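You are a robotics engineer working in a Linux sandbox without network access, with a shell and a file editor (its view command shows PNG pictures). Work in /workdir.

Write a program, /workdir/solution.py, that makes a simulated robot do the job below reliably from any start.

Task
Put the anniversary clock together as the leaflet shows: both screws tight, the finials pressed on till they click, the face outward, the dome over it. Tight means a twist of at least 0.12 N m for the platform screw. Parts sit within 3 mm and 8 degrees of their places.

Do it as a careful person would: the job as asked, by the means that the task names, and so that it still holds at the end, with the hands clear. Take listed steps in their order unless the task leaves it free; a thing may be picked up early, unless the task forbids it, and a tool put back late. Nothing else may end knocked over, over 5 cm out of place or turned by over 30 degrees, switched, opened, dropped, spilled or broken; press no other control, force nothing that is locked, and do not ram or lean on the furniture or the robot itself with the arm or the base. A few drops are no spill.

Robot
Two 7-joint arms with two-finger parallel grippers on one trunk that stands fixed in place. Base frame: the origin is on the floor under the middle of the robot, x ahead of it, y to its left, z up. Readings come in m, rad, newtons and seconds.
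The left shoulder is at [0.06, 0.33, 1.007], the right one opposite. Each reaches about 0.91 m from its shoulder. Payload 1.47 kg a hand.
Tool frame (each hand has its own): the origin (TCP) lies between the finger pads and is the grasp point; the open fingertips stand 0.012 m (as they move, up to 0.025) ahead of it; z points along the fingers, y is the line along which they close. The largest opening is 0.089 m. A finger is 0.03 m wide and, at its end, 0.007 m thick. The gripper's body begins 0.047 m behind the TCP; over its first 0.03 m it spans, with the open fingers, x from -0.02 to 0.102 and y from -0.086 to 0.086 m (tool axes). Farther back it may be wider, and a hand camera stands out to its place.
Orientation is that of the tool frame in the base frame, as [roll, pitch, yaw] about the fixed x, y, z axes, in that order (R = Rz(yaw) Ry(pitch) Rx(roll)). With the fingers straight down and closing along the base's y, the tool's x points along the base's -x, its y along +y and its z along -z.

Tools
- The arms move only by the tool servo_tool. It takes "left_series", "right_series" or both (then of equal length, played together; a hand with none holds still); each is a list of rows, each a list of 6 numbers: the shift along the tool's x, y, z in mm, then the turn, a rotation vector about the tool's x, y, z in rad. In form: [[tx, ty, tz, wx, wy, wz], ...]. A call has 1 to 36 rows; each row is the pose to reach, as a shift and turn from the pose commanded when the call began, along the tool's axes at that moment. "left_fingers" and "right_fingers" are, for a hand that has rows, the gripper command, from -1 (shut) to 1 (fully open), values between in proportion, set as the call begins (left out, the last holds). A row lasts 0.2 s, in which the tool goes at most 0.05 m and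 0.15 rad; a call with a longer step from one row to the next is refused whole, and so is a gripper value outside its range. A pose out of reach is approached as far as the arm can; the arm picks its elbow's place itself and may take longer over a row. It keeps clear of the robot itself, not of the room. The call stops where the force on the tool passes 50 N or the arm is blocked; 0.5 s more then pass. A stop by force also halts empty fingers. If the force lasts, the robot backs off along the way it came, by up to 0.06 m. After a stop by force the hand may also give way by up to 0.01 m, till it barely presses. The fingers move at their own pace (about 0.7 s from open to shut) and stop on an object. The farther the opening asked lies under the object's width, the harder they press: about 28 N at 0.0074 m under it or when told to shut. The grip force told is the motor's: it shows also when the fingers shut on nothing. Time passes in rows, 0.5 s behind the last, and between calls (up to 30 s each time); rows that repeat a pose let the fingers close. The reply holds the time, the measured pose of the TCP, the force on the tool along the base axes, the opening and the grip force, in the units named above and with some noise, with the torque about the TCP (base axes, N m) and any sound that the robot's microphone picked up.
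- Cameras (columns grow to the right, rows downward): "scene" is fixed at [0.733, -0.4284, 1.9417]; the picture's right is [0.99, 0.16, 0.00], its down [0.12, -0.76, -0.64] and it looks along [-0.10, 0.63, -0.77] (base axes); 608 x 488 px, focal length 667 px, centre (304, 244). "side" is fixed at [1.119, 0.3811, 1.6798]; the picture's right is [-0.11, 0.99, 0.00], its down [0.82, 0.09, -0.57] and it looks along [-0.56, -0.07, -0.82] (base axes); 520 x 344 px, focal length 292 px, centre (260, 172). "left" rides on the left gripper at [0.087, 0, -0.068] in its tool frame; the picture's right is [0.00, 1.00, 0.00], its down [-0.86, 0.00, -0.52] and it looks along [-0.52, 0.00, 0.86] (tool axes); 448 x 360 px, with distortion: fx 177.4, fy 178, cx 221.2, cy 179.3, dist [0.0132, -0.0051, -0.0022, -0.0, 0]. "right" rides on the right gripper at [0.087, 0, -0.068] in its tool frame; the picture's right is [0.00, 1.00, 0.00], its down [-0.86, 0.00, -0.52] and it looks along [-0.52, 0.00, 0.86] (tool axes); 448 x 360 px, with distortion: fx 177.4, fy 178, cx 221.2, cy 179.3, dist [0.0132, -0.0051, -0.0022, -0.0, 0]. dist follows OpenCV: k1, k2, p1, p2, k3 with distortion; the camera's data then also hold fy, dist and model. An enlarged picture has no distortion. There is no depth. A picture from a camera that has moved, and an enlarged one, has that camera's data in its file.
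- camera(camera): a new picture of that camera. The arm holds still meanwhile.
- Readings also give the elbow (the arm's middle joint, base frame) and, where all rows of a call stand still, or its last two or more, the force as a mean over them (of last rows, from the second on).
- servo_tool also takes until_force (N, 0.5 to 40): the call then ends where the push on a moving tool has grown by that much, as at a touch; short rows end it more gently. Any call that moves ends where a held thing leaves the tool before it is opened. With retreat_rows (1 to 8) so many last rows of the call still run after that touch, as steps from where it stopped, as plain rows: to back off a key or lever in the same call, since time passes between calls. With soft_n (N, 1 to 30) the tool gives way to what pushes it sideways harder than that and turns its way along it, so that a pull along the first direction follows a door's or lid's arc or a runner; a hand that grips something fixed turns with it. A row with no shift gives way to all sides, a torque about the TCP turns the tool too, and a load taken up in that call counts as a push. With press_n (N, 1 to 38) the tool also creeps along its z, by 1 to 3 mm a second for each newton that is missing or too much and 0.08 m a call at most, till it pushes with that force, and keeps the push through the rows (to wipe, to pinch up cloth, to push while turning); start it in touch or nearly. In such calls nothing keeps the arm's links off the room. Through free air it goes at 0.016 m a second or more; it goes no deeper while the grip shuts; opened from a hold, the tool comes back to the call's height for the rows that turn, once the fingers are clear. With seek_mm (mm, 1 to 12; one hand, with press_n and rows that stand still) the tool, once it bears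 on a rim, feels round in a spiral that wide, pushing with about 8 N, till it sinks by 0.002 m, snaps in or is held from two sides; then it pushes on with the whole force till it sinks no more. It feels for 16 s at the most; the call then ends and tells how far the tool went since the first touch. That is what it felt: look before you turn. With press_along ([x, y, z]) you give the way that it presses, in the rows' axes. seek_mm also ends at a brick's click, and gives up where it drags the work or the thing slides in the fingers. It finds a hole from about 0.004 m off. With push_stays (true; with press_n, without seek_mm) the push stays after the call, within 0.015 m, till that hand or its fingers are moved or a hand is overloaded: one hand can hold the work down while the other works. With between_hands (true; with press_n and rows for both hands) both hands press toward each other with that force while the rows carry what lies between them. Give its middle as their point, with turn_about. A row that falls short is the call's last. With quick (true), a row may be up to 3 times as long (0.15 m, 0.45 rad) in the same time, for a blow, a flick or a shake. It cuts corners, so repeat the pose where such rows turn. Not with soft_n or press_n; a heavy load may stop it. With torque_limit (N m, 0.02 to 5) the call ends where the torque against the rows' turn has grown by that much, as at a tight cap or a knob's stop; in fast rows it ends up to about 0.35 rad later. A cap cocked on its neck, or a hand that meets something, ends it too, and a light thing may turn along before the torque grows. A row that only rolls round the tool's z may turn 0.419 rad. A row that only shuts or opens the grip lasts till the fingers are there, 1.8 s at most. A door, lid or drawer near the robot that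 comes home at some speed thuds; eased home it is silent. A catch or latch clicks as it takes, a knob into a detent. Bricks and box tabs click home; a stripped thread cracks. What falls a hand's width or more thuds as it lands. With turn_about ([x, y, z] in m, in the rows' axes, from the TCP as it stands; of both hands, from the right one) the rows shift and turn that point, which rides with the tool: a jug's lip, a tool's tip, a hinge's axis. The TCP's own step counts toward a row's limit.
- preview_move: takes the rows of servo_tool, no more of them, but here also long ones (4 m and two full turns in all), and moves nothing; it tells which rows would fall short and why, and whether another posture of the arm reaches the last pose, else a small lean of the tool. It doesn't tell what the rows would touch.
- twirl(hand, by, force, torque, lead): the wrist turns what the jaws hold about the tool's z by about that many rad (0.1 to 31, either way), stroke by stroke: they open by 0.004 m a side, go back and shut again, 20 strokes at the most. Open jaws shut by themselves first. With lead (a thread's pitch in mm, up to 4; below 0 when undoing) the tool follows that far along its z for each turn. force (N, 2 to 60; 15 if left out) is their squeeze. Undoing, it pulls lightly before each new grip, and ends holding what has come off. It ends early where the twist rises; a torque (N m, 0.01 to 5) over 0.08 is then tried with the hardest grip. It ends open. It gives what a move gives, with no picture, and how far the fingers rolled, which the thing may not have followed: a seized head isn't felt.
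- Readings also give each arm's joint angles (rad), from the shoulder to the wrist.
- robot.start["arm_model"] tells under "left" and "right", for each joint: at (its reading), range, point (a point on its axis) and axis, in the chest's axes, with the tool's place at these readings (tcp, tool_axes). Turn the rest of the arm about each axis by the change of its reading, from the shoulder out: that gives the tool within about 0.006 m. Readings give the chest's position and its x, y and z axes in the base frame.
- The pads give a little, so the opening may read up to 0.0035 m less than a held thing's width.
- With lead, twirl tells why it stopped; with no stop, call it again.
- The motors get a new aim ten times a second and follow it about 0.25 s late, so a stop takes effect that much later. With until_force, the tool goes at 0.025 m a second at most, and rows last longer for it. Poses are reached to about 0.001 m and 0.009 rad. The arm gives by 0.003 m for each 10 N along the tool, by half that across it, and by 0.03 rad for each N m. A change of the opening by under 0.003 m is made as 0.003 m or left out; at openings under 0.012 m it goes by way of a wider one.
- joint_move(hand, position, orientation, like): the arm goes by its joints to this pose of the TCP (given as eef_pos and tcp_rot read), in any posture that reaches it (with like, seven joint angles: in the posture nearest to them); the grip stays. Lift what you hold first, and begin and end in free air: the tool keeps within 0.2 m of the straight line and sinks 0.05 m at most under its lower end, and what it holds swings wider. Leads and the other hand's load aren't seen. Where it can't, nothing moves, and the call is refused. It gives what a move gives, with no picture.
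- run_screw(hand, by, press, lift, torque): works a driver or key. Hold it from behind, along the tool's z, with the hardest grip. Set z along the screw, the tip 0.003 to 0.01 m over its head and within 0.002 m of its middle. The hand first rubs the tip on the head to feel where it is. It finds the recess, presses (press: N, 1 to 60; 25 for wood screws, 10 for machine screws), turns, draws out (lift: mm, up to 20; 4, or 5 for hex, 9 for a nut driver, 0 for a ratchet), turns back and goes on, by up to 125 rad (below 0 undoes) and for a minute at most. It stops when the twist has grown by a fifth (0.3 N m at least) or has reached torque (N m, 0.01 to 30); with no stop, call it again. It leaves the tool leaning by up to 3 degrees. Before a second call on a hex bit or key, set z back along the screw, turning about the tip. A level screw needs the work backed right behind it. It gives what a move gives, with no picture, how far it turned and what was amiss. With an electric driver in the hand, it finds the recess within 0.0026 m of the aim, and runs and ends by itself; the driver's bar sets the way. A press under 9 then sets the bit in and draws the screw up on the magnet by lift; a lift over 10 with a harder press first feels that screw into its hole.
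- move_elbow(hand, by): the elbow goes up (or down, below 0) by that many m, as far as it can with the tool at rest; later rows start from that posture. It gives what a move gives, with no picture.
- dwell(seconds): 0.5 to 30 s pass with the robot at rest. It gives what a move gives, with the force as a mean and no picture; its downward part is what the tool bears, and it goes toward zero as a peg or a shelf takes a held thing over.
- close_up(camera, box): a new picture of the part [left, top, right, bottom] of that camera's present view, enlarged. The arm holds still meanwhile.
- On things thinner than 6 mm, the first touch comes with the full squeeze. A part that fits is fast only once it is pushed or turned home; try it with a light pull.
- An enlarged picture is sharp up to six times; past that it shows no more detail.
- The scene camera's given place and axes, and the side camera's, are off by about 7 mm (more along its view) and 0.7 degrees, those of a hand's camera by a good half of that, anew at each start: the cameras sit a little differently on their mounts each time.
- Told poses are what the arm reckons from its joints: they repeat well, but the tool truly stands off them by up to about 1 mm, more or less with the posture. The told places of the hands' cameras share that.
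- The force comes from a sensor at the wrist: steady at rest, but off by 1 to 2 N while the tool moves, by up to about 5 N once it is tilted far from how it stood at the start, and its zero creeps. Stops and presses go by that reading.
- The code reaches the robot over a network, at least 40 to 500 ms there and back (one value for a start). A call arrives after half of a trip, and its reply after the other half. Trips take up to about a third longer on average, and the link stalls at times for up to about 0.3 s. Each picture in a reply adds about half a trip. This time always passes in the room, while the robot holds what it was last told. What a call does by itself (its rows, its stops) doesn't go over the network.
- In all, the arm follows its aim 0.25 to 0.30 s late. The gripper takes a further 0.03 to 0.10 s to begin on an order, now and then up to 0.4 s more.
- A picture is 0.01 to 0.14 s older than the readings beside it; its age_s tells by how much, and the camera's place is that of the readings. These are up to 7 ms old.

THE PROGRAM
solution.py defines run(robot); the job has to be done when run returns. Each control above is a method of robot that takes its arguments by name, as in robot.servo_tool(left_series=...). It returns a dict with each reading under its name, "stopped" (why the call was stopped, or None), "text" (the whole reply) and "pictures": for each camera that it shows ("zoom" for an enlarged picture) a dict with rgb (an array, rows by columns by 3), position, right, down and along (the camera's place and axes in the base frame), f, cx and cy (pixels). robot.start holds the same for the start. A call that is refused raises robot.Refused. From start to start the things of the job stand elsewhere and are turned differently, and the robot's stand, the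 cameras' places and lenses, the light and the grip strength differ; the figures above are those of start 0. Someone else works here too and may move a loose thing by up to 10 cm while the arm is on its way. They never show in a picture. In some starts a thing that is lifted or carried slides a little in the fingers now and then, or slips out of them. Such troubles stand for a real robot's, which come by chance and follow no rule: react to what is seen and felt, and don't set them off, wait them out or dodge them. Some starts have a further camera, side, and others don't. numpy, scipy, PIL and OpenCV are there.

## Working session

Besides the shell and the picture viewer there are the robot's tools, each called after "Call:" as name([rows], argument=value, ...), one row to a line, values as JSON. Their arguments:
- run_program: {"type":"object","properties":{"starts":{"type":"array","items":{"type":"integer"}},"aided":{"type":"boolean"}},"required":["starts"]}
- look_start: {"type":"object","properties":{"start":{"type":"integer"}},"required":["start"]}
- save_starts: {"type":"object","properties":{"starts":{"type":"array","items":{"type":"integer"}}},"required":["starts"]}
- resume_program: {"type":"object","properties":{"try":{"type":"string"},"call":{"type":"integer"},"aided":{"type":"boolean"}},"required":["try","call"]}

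Start 0 reads:
t: 0.0
left_eef_pos: [0.0684, 0.7301, 1.0878]
left_tcp_rot: [3.141, 0.0, -3.142]
left_force: [0.0, 0.0, 0.0]
left_ft_torque: [0.0, 0.0, 0.0]
left_gripper_width: 0.0887
left_finger_force: 0.1
left_joint angles: [-1.501, -0.264, -0.042, 1.967, -0.01, 1.436, 1.602]
left_elbow: [0.0562, 0.3048, 1.3042]
right_eef_pos: [0.3904, 0.0314, 1.0659]
right_tcp_rot: [3.142, 0.0, 3.142]
right_force: [0.0, 0.0, 0.0]
right_ft_torque: [0.0, 0.0, 0.0]
right_gripper_width: 0.0887
right_finger_force: 0.0
right_joint angles: [0.766, 0.035, 0.066, 1.716, -0.002, 1.389, -2.309]
right_elbow: [0.1029, -0.2841, 1.2982]
chest position: [0.0, 0.0001, 1.0069]
chest axes: [[1.0, 0.0, 0.0], [0.0, 1.0, 0.0], [0.0, 0.0, 1.0]]
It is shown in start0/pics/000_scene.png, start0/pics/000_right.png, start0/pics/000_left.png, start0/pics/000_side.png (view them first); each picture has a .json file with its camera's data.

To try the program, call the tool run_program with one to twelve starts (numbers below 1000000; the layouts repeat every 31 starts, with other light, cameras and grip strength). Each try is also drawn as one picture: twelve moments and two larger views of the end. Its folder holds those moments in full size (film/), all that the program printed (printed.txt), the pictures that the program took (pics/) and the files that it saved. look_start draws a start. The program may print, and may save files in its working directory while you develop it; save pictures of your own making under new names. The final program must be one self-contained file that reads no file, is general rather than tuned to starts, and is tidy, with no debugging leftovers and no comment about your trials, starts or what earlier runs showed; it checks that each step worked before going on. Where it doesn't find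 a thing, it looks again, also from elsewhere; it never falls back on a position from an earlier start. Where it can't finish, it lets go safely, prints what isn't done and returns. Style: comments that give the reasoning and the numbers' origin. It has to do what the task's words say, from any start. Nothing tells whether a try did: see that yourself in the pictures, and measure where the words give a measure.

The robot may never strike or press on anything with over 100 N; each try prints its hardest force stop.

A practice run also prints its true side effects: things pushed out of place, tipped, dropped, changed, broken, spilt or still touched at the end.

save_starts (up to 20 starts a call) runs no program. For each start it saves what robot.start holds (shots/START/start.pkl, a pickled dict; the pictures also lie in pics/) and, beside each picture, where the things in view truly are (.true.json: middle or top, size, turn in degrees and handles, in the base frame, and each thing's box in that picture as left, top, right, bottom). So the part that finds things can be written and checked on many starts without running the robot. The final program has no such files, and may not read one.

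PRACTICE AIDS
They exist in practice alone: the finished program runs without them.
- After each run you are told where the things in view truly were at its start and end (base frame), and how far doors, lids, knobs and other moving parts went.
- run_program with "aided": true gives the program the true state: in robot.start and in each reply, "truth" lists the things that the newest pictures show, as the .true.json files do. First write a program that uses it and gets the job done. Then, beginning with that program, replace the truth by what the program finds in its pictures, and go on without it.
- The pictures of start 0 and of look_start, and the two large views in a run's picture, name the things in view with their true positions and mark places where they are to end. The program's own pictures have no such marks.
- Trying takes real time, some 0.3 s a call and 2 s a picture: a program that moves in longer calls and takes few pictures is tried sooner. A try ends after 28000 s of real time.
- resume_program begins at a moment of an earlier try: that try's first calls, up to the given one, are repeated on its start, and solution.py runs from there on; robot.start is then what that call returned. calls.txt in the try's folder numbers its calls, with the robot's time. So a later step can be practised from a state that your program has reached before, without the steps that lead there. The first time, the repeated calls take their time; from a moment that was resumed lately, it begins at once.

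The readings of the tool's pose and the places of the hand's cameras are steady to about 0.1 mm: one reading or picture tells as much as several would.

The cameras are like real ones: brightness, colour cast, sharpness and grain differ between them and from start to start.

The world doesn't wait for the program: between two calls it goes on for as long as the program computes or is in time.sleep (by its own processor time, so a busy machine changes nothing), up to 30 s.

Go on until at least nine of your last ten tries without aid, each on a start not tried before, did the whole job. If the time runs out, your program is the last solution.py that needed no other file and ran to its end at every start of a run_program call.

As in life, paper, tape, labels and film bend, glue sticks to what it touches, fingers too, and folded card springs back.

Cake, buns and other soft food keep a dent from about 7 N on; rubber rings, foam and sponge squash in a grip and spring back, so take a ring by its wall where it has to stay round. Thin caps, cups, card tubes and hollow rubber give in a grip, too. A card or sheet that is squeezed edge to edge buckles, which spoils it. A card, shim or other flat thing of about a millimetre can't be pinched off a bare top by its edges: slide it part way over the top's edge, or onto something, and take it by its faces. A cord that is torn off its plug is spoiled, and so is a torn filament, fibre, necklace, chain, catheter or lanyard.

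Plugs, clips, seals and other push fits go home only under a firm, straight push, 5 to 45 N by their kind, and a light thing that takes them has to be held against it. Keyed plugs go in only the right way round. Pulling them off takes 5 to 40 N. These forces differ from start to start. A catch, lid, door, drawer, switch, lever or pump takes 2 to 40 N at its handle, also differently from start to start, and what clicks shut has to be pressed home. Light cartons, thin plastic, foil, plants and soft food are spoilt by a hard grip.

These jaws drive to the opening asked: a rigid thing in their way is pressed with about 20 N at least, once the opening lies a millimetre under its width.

```bash
cd /workdir; ls -laR . | head -60; cat start0/pics/*.json; nproc; free -g; python3 -c "import cv2, scipy, numpy, PIL, sys; print(sys.version, cv2.__version__, scipy.__version__, numpy.__version__)"
```

```text
.:
total 16
drwxr-xr-x  4 agent agent 4096 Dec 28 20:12 .
drwxr-xr-x 22 root  root  4096 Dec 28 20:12 ..
drwxr-xr-x  2 agent agent 4096 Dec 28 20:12 pics
drwxr-xr-x  3 agent agent 4096 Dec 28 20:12 start0

./pics:
total 8
drwxr-xr-x 2 agent agent 4096 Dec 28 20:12 .
drwxr-xr-x 4 agent agent 4096 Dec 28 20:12 ..

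./start0:
total 12
drwxr-xr-x 3 agent agent 4096 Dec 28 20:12 .
drwxr-xr-x 4 agent agent 4096 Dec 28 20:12 ..
drwxr-xr-x 2 agent agent 4096 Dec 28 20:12 pics

./start0/pics:
total 1180
drwxr-xr-x 2 agent agent   4096 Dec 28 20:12 .
drwxr-xr-x 3 agent agent   4096 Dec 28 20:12 ..
-rw-r--r-- 1 agent agent    274 Jan  1  1970 000_left.json
-rw-r--r-- 1 agent agent 213711 Jan  1  1970 000_left.png
-rw-r--r-- 1 agent agent    274 Jan  1  1970 000_right.json
-rw-r--r-- 1 agent agent 246837 Jan  1  1970 000_right.png
-rw-r--r-- 1 agent agent    197 Jan  1  1970 000_scene.json
-rw-r--r-- 1 agent agent 424969 Jan  1  1970 000_scene.png
-rw-r--r-- 1 agent agent    197 Jan  1  1970 000_side.json
-rw-r--r-- 1 agent agent 288201 Jan  1  1970 000_side.png
{"position": [-0.0179, 0.7305, 1.1551], "right": [-0.0013, 1.0, -0.0004], "down": [0.8567, 0.0014, 0.5157], "along": [0.5157, 0.0003, -0.8567], "f": 177.4, "cx": 221.2, "cy": 179.3, "fy": 178.0, "dist": [0.0132, -0.0051, -0.0022, -0.0, 0], "model": "radial", "age_s": 0.034}{"position": [0.3044, 0.0313, 1.1336], "right": [-0.0006, 1.0, -0.0006], "down": [0.8567, 0.0009, 0.5158], "along": [0.5158, -0.0002, -0.8567], "f": 177.4, "cx": 221.2, "cy": 179.3, "fy": 178.0, "dist": [0.0132, -0.0051, -0.0022, -0.0, 0], "model": "radial", "age_s": 0.042}{"position": [0.733, -0.4284, 1.9417], "right": [0.9872, 0.1596, 0.0], "down": [0.1232, -0.7623, -0.6354], "along": [-0.1014, 0.6273, -0.7722], "f": 667.3, "cx": 304.0, "cy": 244.0, "age_s": 0.077}{"position": [1.119, 0.3811, 1.6798], "right": [-0.1149, 0.9934, 0.0], "down": [0.8177, 0.0946, -0.5679], "along": [-0.5641, -0.0652, -0.8231], "f": 291.6, "cx": 260.0, "cy": 172.0, "age_s": 0.109}2
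               total        used        free      shared  buff/cache   available
Mem:               3           0           3           0           0           3
Swap:              0           0           0
3.13.15 (main, Aug  5 2026, 12:25:43) [GCC 15.3.0] 4.12.0 1.16.1 2.3.5
```

View /workdir/start0/pics/000_scene.png

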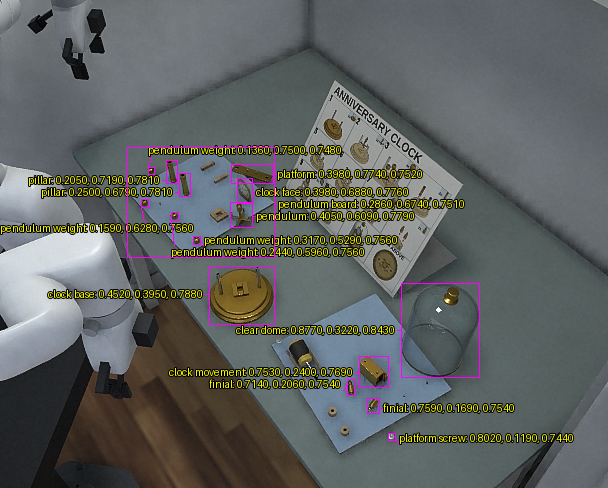

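View /workdir/start0/pics/000_right.png

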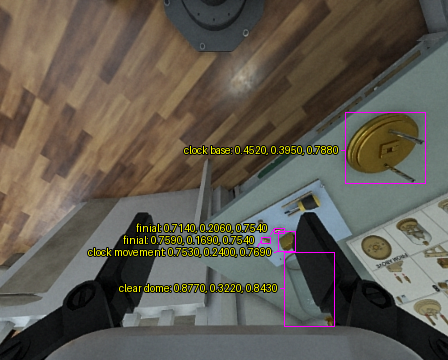

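View /workdir/start0/pics/000_left.png

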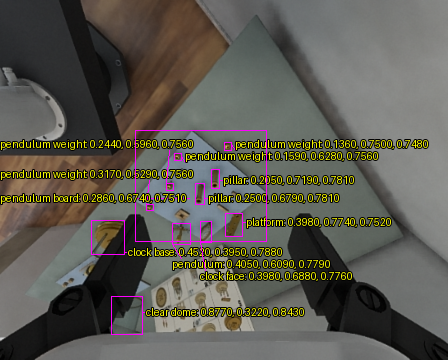

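View /workdir/start0/pics/000_side.png

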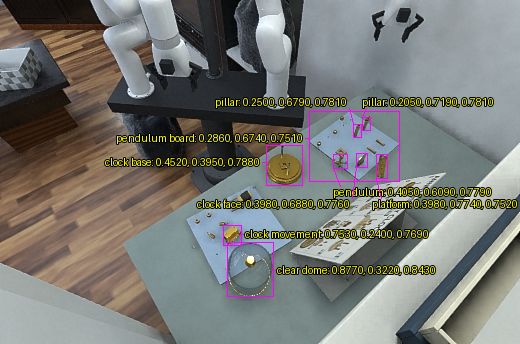

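Call:
save_starts(starts=[0,1,2,3,4,5,6,7,8,9,10,11,12,13,14,15,16,17,18,19])

```text
shots/0: start.pkl, pics/000_scene.true.json, pics/000_right.true.json, pics/000_left.true.json, pics/000_side.true.json
shots/1: start.pkl, pics/000_scene.true.json, pics/000_right.true.json, pics/000_left.true.json, pics/000_side.true.json
shots/2: start.pkl, pics/000_scene.true.json, pics/000_right.true.json, pics/000_left.true.json, pics/000_side.true.json
shots/3: start.pkl, pics/000_scene.true.json, pics/000_right.true.json, pics/000_left.true.json, pics/000_side.true.json
shots/4: start.pkl, pics/000_scene.true.json, pics/000_right.true.json, pics/000_left.true.json, pics/000_side.true.json
shots/5: start.pkl, pics/000_scene.true.json, pics/000_right.true.json, pics/000_left.true.json, pics/000_side.true.json
shots/6: start.pkl, pics/000_scene.true.json, pics/000_right.true.json, pics/000_left.true.json, pics/000_side.true.json
shots/7: start.pkl, pics/000_scene.true.json, pics/000_right.true.json, pics/000_left.true.json, pics/000_side.true.json
shots/8: start.pkl, pics/000_scene.true.json, pics/000_right.true.json, pics/000_left.true.json, pics/000_side.true.json
shots/9: start.pkl, pics/000_scene.true.json, pics/000_right.true.json, pics/000_left.true.json, pics/000_side.true.json
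shots/10: start.pkl, pics/000_scene.true.json, pics/000_right.true.json, pics/000_left.true.json, pics/000_side.true.json
shots/11: start.pkl, pics/000_scene.true.json, pics/000_right.true.json, pics/000_left.true.json, pics/000_side.true.json
shots/12: start.pkl, pics/000_scene.true.json, pics/000_right.true.json, pics/000_left.true.json, pics/000_side.true.json
shots/13: start.pkl, pics/000_scene.true.json, pics/000_right.true.json, pics/000_left.true.json, pics/000_side.true.json
shots/14: start.pkl, pics/000_scene.true.json, pics/000_right.true.json, pics/000_left.true.json, pics/000_side.true.json
shots/15: start.pkl, pics/000_scene.true.json, pics/000_right.true.json, pics/000_left.true.json, pics/000_side.true.json
shots/16: start.pkl, pics/000_scene.true.json, pics/000_right.true.json, pics/000_left.true.json, pics/000_side.true.json
shots/17: start.pkl, pics/000_scene.true.json, pics/000_right.true.json, pics/000_left.true.json, pics/000_side.true.json
shots/18: start.pkl, pics/000_scene.true.json, pics/000_right.true.json, pics/000_left.true.json, pics/000_side.true.json
shots/19: start.pkl, pics/000_scene.true.json, pics/000_right.true.json, pics/000_left.true.json, pics/000_side.true.json
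```

```bash
cd /workdir; ls shots shots/0 shots/0/pics; cat shots/0/pics/*scene*.true.json; python3 -c "
import pickle
d=pickle.load(open('shots/0/start.pkl','rb'))
for k,v in d.items():
    if k=='pictures':
        for c,p in v.items(): print(c,{a:(b if a!='rgb' else b.shape) for a,b in p.items()})
    else: print(k,repr(v))
"
```

```text
shots:
0
1
10
11
12
13
14
15
16
17
18
19
2
3
4
5
6
7
8
9

shots/0:
pics
start.pkl

shots/0/pics:
000_left.json
000_left.png
000_left.true.json
000_right.json
000_right.png
000_right.true.json
000_scene.json
000_scene.png
000_scene.true.json
000_side.json
000_side.png
000_side.true.json
{"time_s": 0.0, "things": [{"name": "clock base", "centre": [0.452, 0.395, 0.788], "size": [0.142, 0.142, 0.096], "yaw": -159.0, "tilt": 0, "foot_top_z": [0.74, 0.836], "box": [209, 266, 274, 324]}, {"name": "pendulum", "centre": [0.405, 0.609, 0.779], "size": [0.043, 0.043, 0.063], "yaw": -142.0, "tilt": 0, "foot_top_z": [0.748, 0.811], "box": [230, 202, 252, 227]}, {"name": "pendulum weight", "centre": [0.136, 0.75, 0.748], "size": [0.016, 0.016, 0.016], "yaw": -90.0, "tilt": 0, "foot_top_z": [0.74, 0.756], "box": [148, 167, 154, 174]}, {"name": "pendulum weight", "centre": [0.159, 0.628, 0.756], "size": [0.016, 0.016, 0.016], "yaw": 125.0, "tilt": 0, "foot_top_z": [0.748, 0.764], "box": [141, 199, 148, 207]}, {"name": "pendulum weight", "centre": [0.317, 0.529, 0.756], "size": [0.016, 0.016, 0.016], "yaw": 62.0, "tilt": 0, "foot_top_z": [0.748, 0.764], "box": [193, 236, 200, 244]}, {"name": "pendulum weight", "centre": [0.244, 0.596, 0.756], "size": [0.016, 0.016, 0.016], "yaw": 95.0, "tilt": 0, "foot_top_z": [0.748, 0.764], "box": [171, 212, 178, 220]}, {"name": "pillar", "centre": [0.205, 0.719, 0.781], "size": [0.015, 0.014, 0.066], "yaw": -42.0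, "tilt": 0, "foot_top_z": [0.748, 0.814], "box": [166, 160, 177, 183]}, {"name": "pillar", "centre": [0.25, 0.679, 0.781], "size": [0.015, 0.014, 0.066], "yaw": -42.0, "tilt": 0, "foot_top_z": [0.748, 0.814], "box": [179, 173, 190, 196]}, {"name": "platform", "centre": [0.398, 0.774, 0.752], "size": [0.104, 0.028, 0.013], "yaw": -13.0, "tilt": 8, "foot_top_z": [0.74, 0.764], "box": [231, 164, 273, 183]}, {"name": "clock movement", "centre": [0.753, 0.24, 0.769], "size": [0.057, 0.029, 0.043], "yaw": 140.0, "tilt": 0, "foot_top_z": [0.748, 0.791], "box": [359, 356, 388, 387]}, {"name": "clock face", "centre": [0.398, 0.688, 0.776], "size": [0.05, 0.003, 0.057], "yaw": -42.0, "tilt": 0, "foot_top_z": [0.748, 0.805], "box": [237, 178, 252, 203]}, {"name": "clear dome", "centre": [0.877, 0.322, 0.843], "size": [0.127, 0.127, 0.194], "yaw": 105.0, "tilt": 5, "foot_top_z": [0.738, 0.947], "box": [401, 283, 479, 377]}, {"name": "platform screw", "centre": [0.802, 0.119, 0.744], "size": [0.012, 0.012, 0.008], "yaw": 11.0, "tilt": 180, "foot_top_z": [0.74, 0.749], "box": [388, 433, 395, 440]}, {"name": "finial", "centre": [0.759, 0.169, 0.754], "size": [0.012, 0.012, 0.031], "yaw": -30.0, "tilt": 90, "foot_top_z": [0.747, 0.761], "box": [367, 398, 379, 413]}, {"name": "finial", "centre": [0.714, 0.206, 0.754], "size": [0.012, 0.012, 0.031], "yaw": 15.0, "tilt": 90, "foot_top_z": [0.747, 0.761], "box": [347, 379, 354, 395]}, {"name": "pendulum board", "centre": [0.286, 0.674, 0.751], "size": [0.27, 0.26, 0.022], "yaw": -42.0, "tilt": 0, "foot_top_z": [0.74, 0.762], "box": [127, 147, 274, 257]}]}stopped None
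text 't: 0.0\nleft_eef_pos: [0.0684, 0.7301, 1.0878]\nleft_tcp_rot: [3.141, 0.0, -3.142]\nleft_force: [0.0, 0.0, 0.0]\nleft_ft_torque: [0.0, 0.0, 0.0]\nleft_gripper_width: 0.0887\nleft_finger_force: 0.1\nleft_joint angles: [-1.501, -0.264, -0.042, 1.967, -0.01, 1.436, 1.602]\nleft_elbow: [0.0562, 0.3048, 1.3042]\nright_eef_pos: [0.3904, 0.0314, 1.0659]\nright_tcp_rot: [3.142, 0.0, 3.142]\nright_force: [0.0, 0.0, 0.0]\nright_ft_torque: [0.0, 0.0, 0.0]\nright_gripper_width: 0.0887\nright_finger_force: 0.0\nright_joint angles: [0.766, 0.035, 0.066, 1.716, -0.002, 1.389, -2.309]\nright_elbow: [0.1029, -0.2841, 1.2982]\nchest position: [0.0, 0.0001, 1.0069]\nchest axes: [[1.0, 0.0, 0.0], [0.0, 1.0, 0.0], [0.0, 0.0, 1.0]]'
t 0.0
left_eef_pos [0.0684, 0.7301, 1.0878]
left_tcp_rot [3.141, 0.0, -3.142]
left_force [0.0, 0.0, 0.0]
left_ft_torque [0.0, 0.0, 0.0]
left_gripper_width 0.0887
left_finger_force 0.1
left_joint angles [-1.501, -0.264, -0.042, 1.967, -0.01, 1.436, 1.602]
left_elbow [0.0562, 0.3048, 1.3042]
right_eef_pos [0.3904, 0.0314, 1.0659]
right_tcp_rot [3.142, 0.0, 3.142]
right_force [0.0, 0.0, 0.0]
right_ft_torque [0.0, 0.0, 0.0]
right_gripper_width 0.0887
right_finger_force 0.0
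right_joint angles [0.766, 0.035, 0.066, 1.716, -0.002, 1.389, -2.309]
right_elbow [0.1029, -0.2841, 1.2982]
chest position [0.0, 0.0001, 1.0069]
chest axes [[1.0, 0.0, 0.0], [0.0, 1.0, 0.0], [0.0, 0.0, 1.0]]
scene {'position': array([ 0.733 , -0.4284,  1.9417]), 'right': array([0.9872, 0.1596, 0.    ]), 'down': array([ 0.1232, -0.7623, -0.6354]), 'along': array([-0.1014,  0.6273, -0.7722]), 'f': 667.3, 'cx': 304.0, 'cy': 244.0, 'age_s': 0.077, 'rgb': (488, 608, 3)}
right {'position': array([0.3044, 0.0313, 1.1336]), 'right': array([-6.e-04,  1.e+00, -6.e-04]), 'down': array([0.8567, 0.0009, 0.5158]), 'along': array([ 5.158e-01, -2.000e-04, -8.567e-01]), 'f': 177.4, 'cx': 221.2, 'cy': 179.3, 'fy': 178.0, 'dist': array([ 0.0132, -0.0051, -0.0022, -0.    ,  0.    ]), 'model': 'radial', 'age_s': 0.042, 'rgb': (360, 448, 3)}
left {'position': array([-0.0179,  0.7305,  1.1551]), 'right': array([-1.3e-03,  1.0e+00, -4.0e-04]), 'down': array([0.8567, 0.0014, 0.5157]), 'along': array([ 5.157e-01,  3.000e-04, -8.567e-01]), 'f': 177.4, 'cx': 221.2, 'cy': 179.3, 'fy': 178.0, 'dist': array([ 0.0132, -0.0051, -0.0022, -0.    ,  0.    ]), 'model': 'radial', 'age_s': 0.034, 'rgb': (360, 448, 3)}
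side {'position': array([1.119 , 0.3811, 1.6798]), 'right': array([-0.1149,  0.9934,  0.    ]), 'down': array([ 0.8177,  0.0946, -0.5679]), 'along': array([-0.5641, -0.0652, -0.8231]), 'f': 291.6, 'cx': 260.0, 'cy': 172.0, 'age_s': 0.109, 'rgb': (344, 520, 3)}
arm_model {'left': {'at': [-1.50168, -0.26285, -0.04136, 1.96768, -0.01082, 1.43641, 1.60151], 'range': [[-3.05433, 3.05433], [-2.02458, 2.05949], [-3.05433, 3.05433], [-0.05236, 3.15905], [-3.05433, 3.05433], [-1.65806, 3.10669], [-3.05433, 3.05433]], 'point': [[0.06, 0.33, 0.0], [0.06, 0.33, 0.0], [0.0547, 0.254, 0.2829], [0.0561, 0.3047, 0.2966], [0.0659, 0.6544, 0.3275], [0.0659, 0.6544, 0.3275], [0.0682, 0.7304, 0.2305]], 'axis': [[0.0, 0.0, -1.0], [-0.9976, 0.0691, 0.0], [0.0179, 0.2592, -0.9657], [-0.9995, 0.0291, -0.0108], [-0.0303, -0.9905, 0.1339], [-0.9995, 0.0306, 0.0], [0.0, -0.0001, 1.0]], 'slides': [False, False, False, False, False, False, False], 'tcp': [0.0682, 0.7304, 0.0807], 'tool_axes': [[-1.0, 0.0, 0.0], [0.0, 1.0, 0.0001], [0.0, 0.0001, -1.0]]}, 'right': {'at': [0.76585, 0.03578, 0.0658, 1.71566, -0.00227, 1.38998, -2.30907], 'range': [[-3.05433, 3.05433], [-2.02458, 2.05949], [-3.05433, 3.05433], [-0.05236, 3.15905], [-3.05433, 3.05433], [-1.65806, 3.10669], [-3.05433, 3.05433]], 'point': [[0.06, -0.33, 0.0], [0.06, -0.33, 0.0], [0.0675, -0.3227, 0.2928], [0.1029, -0.284, 0.2909], [0.3393, -0.0247, 0.3057], [0.3393, -0.0247, 0.3057], [0.3905, 0.0315, 0.2087]], 'axis': [[0.0, 0.0, 1.0], [-0.6931, 0.7208, 0.0], [0.0257, 0.0247, 0.9994], [-0.739, 0.6737, 0.0024], [0.6624, 0.7273, -0.1796], [-0.7393, 0.6734, 0.0001], [0.0001, 0.0002, -1.0]], 'slides': [False, False, False, False, False, False, False], 'tcp': [0.3905, 0.0315, 0.0589], 'tool_axes': [[-1.0, 0.0005, -0.0001], [0.0005, 1.0, 0.0002],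 [0.0001, 0.0002, -1.0]]}}
```

```bash
cd /workdir; cat > solution.py <<'E'
import cv2, numpy as np
def run(robot):
    def z(name, cam, box):
        r = robot.close_up(camera=cam, box=box)
        p = r['pictures']['zoom']
        print(name, p['rgb'].shape, {k:v for k,v in p.items() if k!='rgb'}, r['t'])
        cv2.imwrite(name+'.png', p['rgb'][:,:,::-1])
    z('leaf','scene',[280,70,490,300])
    z('leaf1','scene',[300,80,400,180])
    z('leaf2','scene',[380,120,480,220])
    z('leaf3','scene',[290,150,390,250])
    z('leaf4','scene',[360,200,460,300])
    z('b1','scene',[120,140,280,265])
    z('b1a','scene',[190,150,290,235])
    z('b1b','scene',[120,145,220,230])
    z('base','scene',[195,255,295,335])
    z('b2','scene',[270,290,460,460])
    z('b2a','scene',[275,320,375,400])
    z('b2b','scene',[315,375,415,455])
    z('dome','scene',[380,275,500,385])
    print([a for a in dir(robot) if not a.startswith('_')])
E
python3 - <<'E'
import cv2, numpy as np
ims=[cv2.imread(f'/workdir/shots/{i}/pics/000_scene.png') for i in range(20)]
print([i.shape for i in ims])
for k in range(0,20,6):
    s=[cv2.resize(i,(608,488)) for i in ims[k:k+6]]
    while len(s)<6: s.append(np.zeros((488,608,3),np.uint8))
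    cv2.imwrite(f'/tmp/m{k}.png',np.vstack([np.hstack(s[:3]),np.hstack(s[3:])]))
E
```

```text
[(488, 608, 3), (488, 608, 3), (488, 608, 3), (488, 608, 3), (488, 608, 3), (488, 608, 3), (488, 608, 3), (488, 608, 3), (488, 608, 3), (488, 608, 3), (488, 608, 3), (488, 608, 3), (488, 608, 3), (488, 608, 3), (488, 608, 3), (488, 608, 3), (488, 608, 3), (488, 608, 3), (488, 608, 3), (488, 608, 3)]
```

Call:
run_program(starts=[0], aided=true)

```text
start 0: the program crashed; ended at 0 s after 1 calls; force stops 0; side effects: none; picture: runs/002_start0/film.png
truly, at the start (base frame, m): clock base middle [0.452, 0.395, 0.788], turned -159.0 degrees; pendulum middle [0.405, 0.609, 0.779], turned -142.0 degrees; pendulum weight middle [0.136, 0.75, 0.748], turned -90.0 degrees; pendulum weight middle [0.159, 0.628, 0.756], turned 125.0 degrees; pendulum weight middle [0.317, 0.529, 0.756], turned 62.0 degrees; pendulum weight middle [0.244, 0.596, 0.756], turned 95.0 degrees; pillar middle [0.205, 0.719, 0.781], turned -42.0 degrees; pillar middle [0.25, 0.679, 0.781], turned -42.0 degrees; platform middle [0.398, 0.774, 0.752], turned -13.0 degrees; clock movement middle [0.753, 0.24, 0.769], turned 140.0 degrees; clock face middle [0.398, 0.688, 0.776], turned -42.0 degrees; clear dome middle [0.877, 0.322, 0.843], turned 105.0 degrees; platform screw middle [0.802, 0.119, 0.744], turned 11.0 degrees; finial middle [0.759, 0.169, 0.754], turned -30.0 degrees; finial middle [0.714, 0.206, 0.754], turned 15.0 degrees; pendulum board middle [0.286, 0.674, 0.751], turned -42.0 degrees
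truly, at the end (base frame, m): clock base middle [0.452, 0.395, 0.788], turned -159.0 degrees; pendulum middle [0.405, 0.609, 0.779], turned -142.0 degrees; pendulum weight middle [0.136, 0.75, 0.748], turned -90.0 degrees; pendulum weight middle [0.159, 0.628, 0.756], turned 125.0 degrees; pendulum weight middle [0.317, 0.529, 0.756], turned 62.0 degrees; pendulum weight middle [0.244, 0.596, 0.756], turned 95.0 degrees; pillar middle [0.205, 0.719, 0.781], turned -42.0 degrees; pillar middle [0.25, 0.679, 0.781], turned -42.0 degrees; platform middle [0.398, 0.774, 0.752], turned -13.0 degrees; clock movement middle [0.753, 0.24, 0.769], turned 140.0 degrees; clock face middle [0.398, 0.688, 0.776], turned -42.0 degrees; clear dome middle [0.877, 0.322, 0.843], turned 105.0 degrees; platform screw middle [0.802, 0.119, 0.744], turned 11.0 degrees; finial middle [0.759, 0.169, 0.754], turned -30.0 degrees; finial middle [0.714, 0.206, 0.754], turned 15.0 degrees; pendulum board middle [0.286, 0.674, 0.751], turned -42.0 degrees
Traceback (most recent call last):
  File "solution.py", line 8, in run
    z('leaf','scene',[280,70,490,300])
    ~^^^^^^^^^^^^^^^^^^^^^^^^^^^^^^^^^
  File "solution.py", line 6, in z
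    print(name, p['rgb'].shape, {k:v for k,v in p.items() if k!='rgb'}, r['t'])
                                                                        ~^^^^^
KeyError: 't'
```

```bash
cd /workdir; sed -i "s/, r\['t'\])/, list(r))/" solution.py; ls -R runs
```

```text
runs:
002_start0

runs/002_start0:
calls.txt
film
film.png
pics
printed.txt
solution.py

runs/002_start0/film:
00_0s.png
01_0s.png
02_0s.png
03_0s.png
04_0s.png
05_0s.png
06_0s.png
07_0s.png
08_0s.png
09_0s.png
10_0s.png
11_0s.png

runs/002_start0/pics:
000_left.json
000_left.png
000_right.json
000_right.png
000_scene.json
000_scene.png
000_side.json
000_side.png
001_zoom.json
001_zoom.png
```

Call:
run_program(starts=[0], aided=true)

```text
start 0: the program ran to its end; ended at 1 s after 13 calls; force stops 0; side effects: none; picture: runs/003_start0/film.png
truly, at the start (base frame, m): clock base middle [0.452, 0.395, 0.788], turned -159.0 degrees; pendulum middle [0.405, 0.609, 0.779], turned -142.0 degrees; pendulum weight middle [0.136, 0.75, 0.748], turned -90.0 degrees; pendulum weight middle [0.159, 0.628, 0.756], turned 125.0 degrees; pendulum weight middle [0.317, 0.529, 0.756], turned 62.0 degrees; pendulum weight middle [0.244, 0.596, 0.756], turned 95.0 degrees; pillar middle [0.205, 0.719, 0.781], turned -42.0 degrees; pillar middle [0.25, 0.679, 0.781], turned -42.0 degrees; platform middle [0.398, 0.774, 0.752], turned -13.0 degrees; clock movement middle [0.753, 0.24, 0.769], turned 140.0 degrees; clock face middle [0.398, 0.688, 0.776], turned -42.0 degrees; clear dome middle [0.877, 0.322, 0.843], turned 105.0 degrees; platform screw middle [0.802, 0.119, 0.744], turned 11.0 degrees; finial middle [0.759, 0.169, 0.754], turned -30.0 degrees; finial middle [0.714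, 0.206, 0.754], turned 15.0 degrees; pendulum board middle [0.286, 0.674, 0.751], turned -42.0 degrees
truly, at the end (base frame, m): clock base middle [0.452, 0.395, 0.788], turned -159.0 degrees; pendulum middle [0.405, 0.609, 0.779], turned -142.0 degrees; pendulum weight middle [0.136, 0.75, 0.748], turned -90.0 degrees; pendulum weight middle [0.159, 0.628, 0.756], turned 125.0 degrees; pendulum weight middle [0.317, 0.529, 0.756], turned 62.0 degrees; pendulum weight middle [0.244, 0.596, 0.756], turned 95.0 degrees; pillar middle [0.205, 0.719, 0.781], turned -42.0 degrees; pillar middle [0.25, 0.679, 0.781], turned -42.0 degrees; platform middle [0.398, 0.774, 0.752], turned -13.0 degrees; clock movement middle [0.753, 0.24, 0.769], turned 140.0 degrees; clock face middle [0.398, 0.688, 0.776], turned -42.0 degrees; clear dome middle [0.877, 0.322, 0.843], turned 105.0 degrees; platform screw middle [0.802, 0.119, 0.744], turned 11.0 degrees; finial middle [0.759, 0.169, 0.754], turned -30.0 degrees; finial middle [0.714, 0.206, 0.754], turned 15.0 degrees; pendulum board middle [0.286, 0.674, 0.751], turned -42.0 degrees
 '3.80 times; it has an f, cx and cy of its own', 'truth', 'pictures']
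b1a (488, 608, 3) {'position': array([ 0.733 , -0.4284,  1.9417]), 'right': array([0.9872, 0.1596, 0.    ]), 'down': array([ 0.1232, -0.7623, -0.6354]), 'along': array([-0.1014,  0.6273, -0.7722]), 'f': 3831.0, 'cx': 671.4, 'cy': 539.7, 'age_s': 0.077} ['stopped', 'text', '5.74 times; it has an f, cx and cy of its own', 'truth', 'pictures']
b1b (488, 608, 3) {'position': array([ 0.733 , -0.4284,  1.9417]), 'right': array([0.9872, 0.1596, 0.    ]), 'down': array([ 0.1232, -0.7623, -0.6354]), 'along': array([-0.1014,  0.6273, -0.7722]), 'f': 3831.0, 'cx': 1073.3, 'cy': 568.4, 'age_s': 0.121} ['stopped', 'text', '5.74 times; it has an f, cx and cy of its own', 'truth', 'pictures']
base (488, 608, 3) {'position': array([ 0.733 , -0.4284,  1.9417]), 'right': array([0.9872, 0.1596, 0.    ]), 'down': array([ 0.1232, -0.7623, -0.6354]), 'along': array([-0.1014,  0.6273, -0.7722]), 'f': 4057.1, 'cx': 662.7, 'cy': -66.1, 'age_s': 0.098} ['stopped', 'text', '6.08 times; it has an f, cx and cy of its own', 'truth', 'pictures']
b2 (488, 608, 3) {'position': array([ 0.733 , -0.4284,  1.9417]), 'right': array([0.9872, 0.1596, 0.    ]), 'down': array([ 0.1232, -0.7623, -0.6354]), 'along': array([-0.1014,  0.6273, -0.7722]), 'f': 1915.5, 'cx': 128.9, 'cy': -132.0, 'age_s': 0.076} ['stopped', 'text', '2.87 times; it has an f, cx and cy of its own', 'truth', 'pictures']
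b2a (488, 608, 3) {'position': array([ 0.733 , -0.4284,  1.9417]), 'right': array([0.9872, 0.1596, 0.    ]), 'down': array([ 0.1232, -0.7623, -0.6354]), 'along': array([-0.1014,  0.6273, -0.7722]), 'f': 4057.1, 'cx': 176.3, 'cy': -461.3, 'age_s': 0.119} ['stopped', 'text', '6.08 times; it has an f, cx and cy of its own', 'truth', 'pictures']
b2b (488, 608, 3) {'position': array([ 0.733 , -0.4284,  1.9417]), 'right': array([0.9872, 0.1596, 0.    ]), 'down': array([ 0.1232, -0.7623, -0.6354]), 'along': array([-0.1014,  0.6273, -0.7722]), 'f': 4057.1, 'cx': -66.9, 'cy': -795.7, 'age_s': 0.097} ['stopped', 'text', '6.08 times; it has an f, cx and cy of its own', 'truth', 'pictures']
dome (488, 608, 3) {'position': array([ 0.733 , -0.4284,  1.9417]), 'right': array([0.9872, 0.1596, 0.    ]), 'down': array([ 0.1232, -0.7623, -0.6354]), 'along': array([-0.1014,  0.6273, -0.7722]), 'f': 2960.4, 'cx': -299.3, 'cy': -137.5, 'age_s': 0.074} ['stopped', 'text', '4.44 times; it has an f, cx and cy of its own', 'truth', 'pictures']
['Refused', 'start']
```

View /tmp/m0.png

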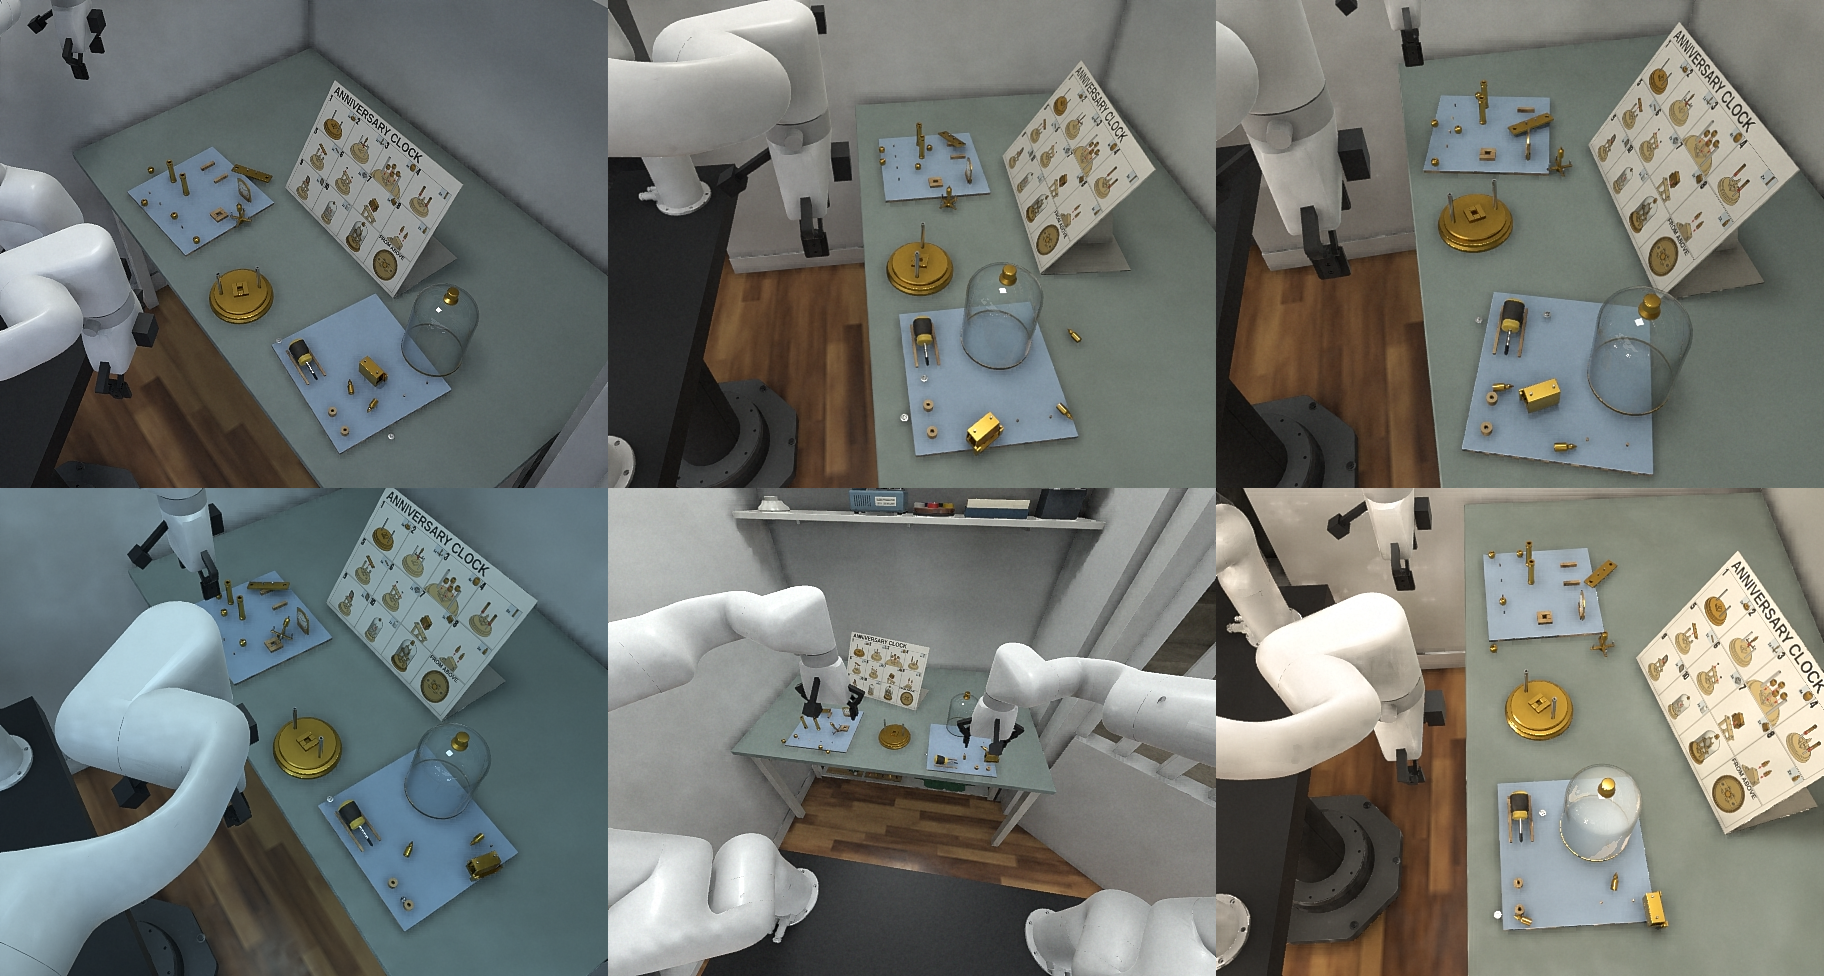

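```bash
cd /workdir/runs/003_start0; ls . pics; python3 - <<'E'
import cv2, numpy as np
a=[cv2.imread(f'{n}.png') for n in ['leaf1','leaf2','leaf3','leaf4']]
cv2.imwrite('/tmp/a.png',np.vstack([np.hstack(a[:2]),np.hstack(a[2:])]))
a=[cv2.imread(f'{n}.png') for n in ['b1a','b1b','base','b2a','b2b','dome']]
cv2.imwrite('/tmp/b.png',np.vstack([np.hstack(a[:3]),np.hstack(a[3:])]))
E
```

```text
.:
b1.png
b1a.png
b1b.png
b2.png
b2a.png
b2b.png
base.png
calls.txt
dome.png
film
film.png
leaf.png
leaf1.png
leaf2.png
leaf3.png
leaf4.png
pics
printed.txt
solution.py

pics:
000_left.json
000_left.png
000_right.json
000_right.png
000_scene.json
000_scene.png
000_side.json
000_side.png
001_zoom.json
001_zoom.png
002_zoom.json
002_zoom.png
003_zoom.json
003_zoom.png
004_zoom.json
004_zoom.png
005_zoom.json
005_zoom.png
006_zoom.json
006_zoom.png
007_zoom.json
007_zoom.png
008_zoom.json
008_zoom.png
009_zoom.json
009_zoom.png
010_zoom.json
010_zoom.png
011_zoom.json
011_zoom.png
012_zoom.json
012_zoom.png
013_zoom.json
013_zoom.png
```

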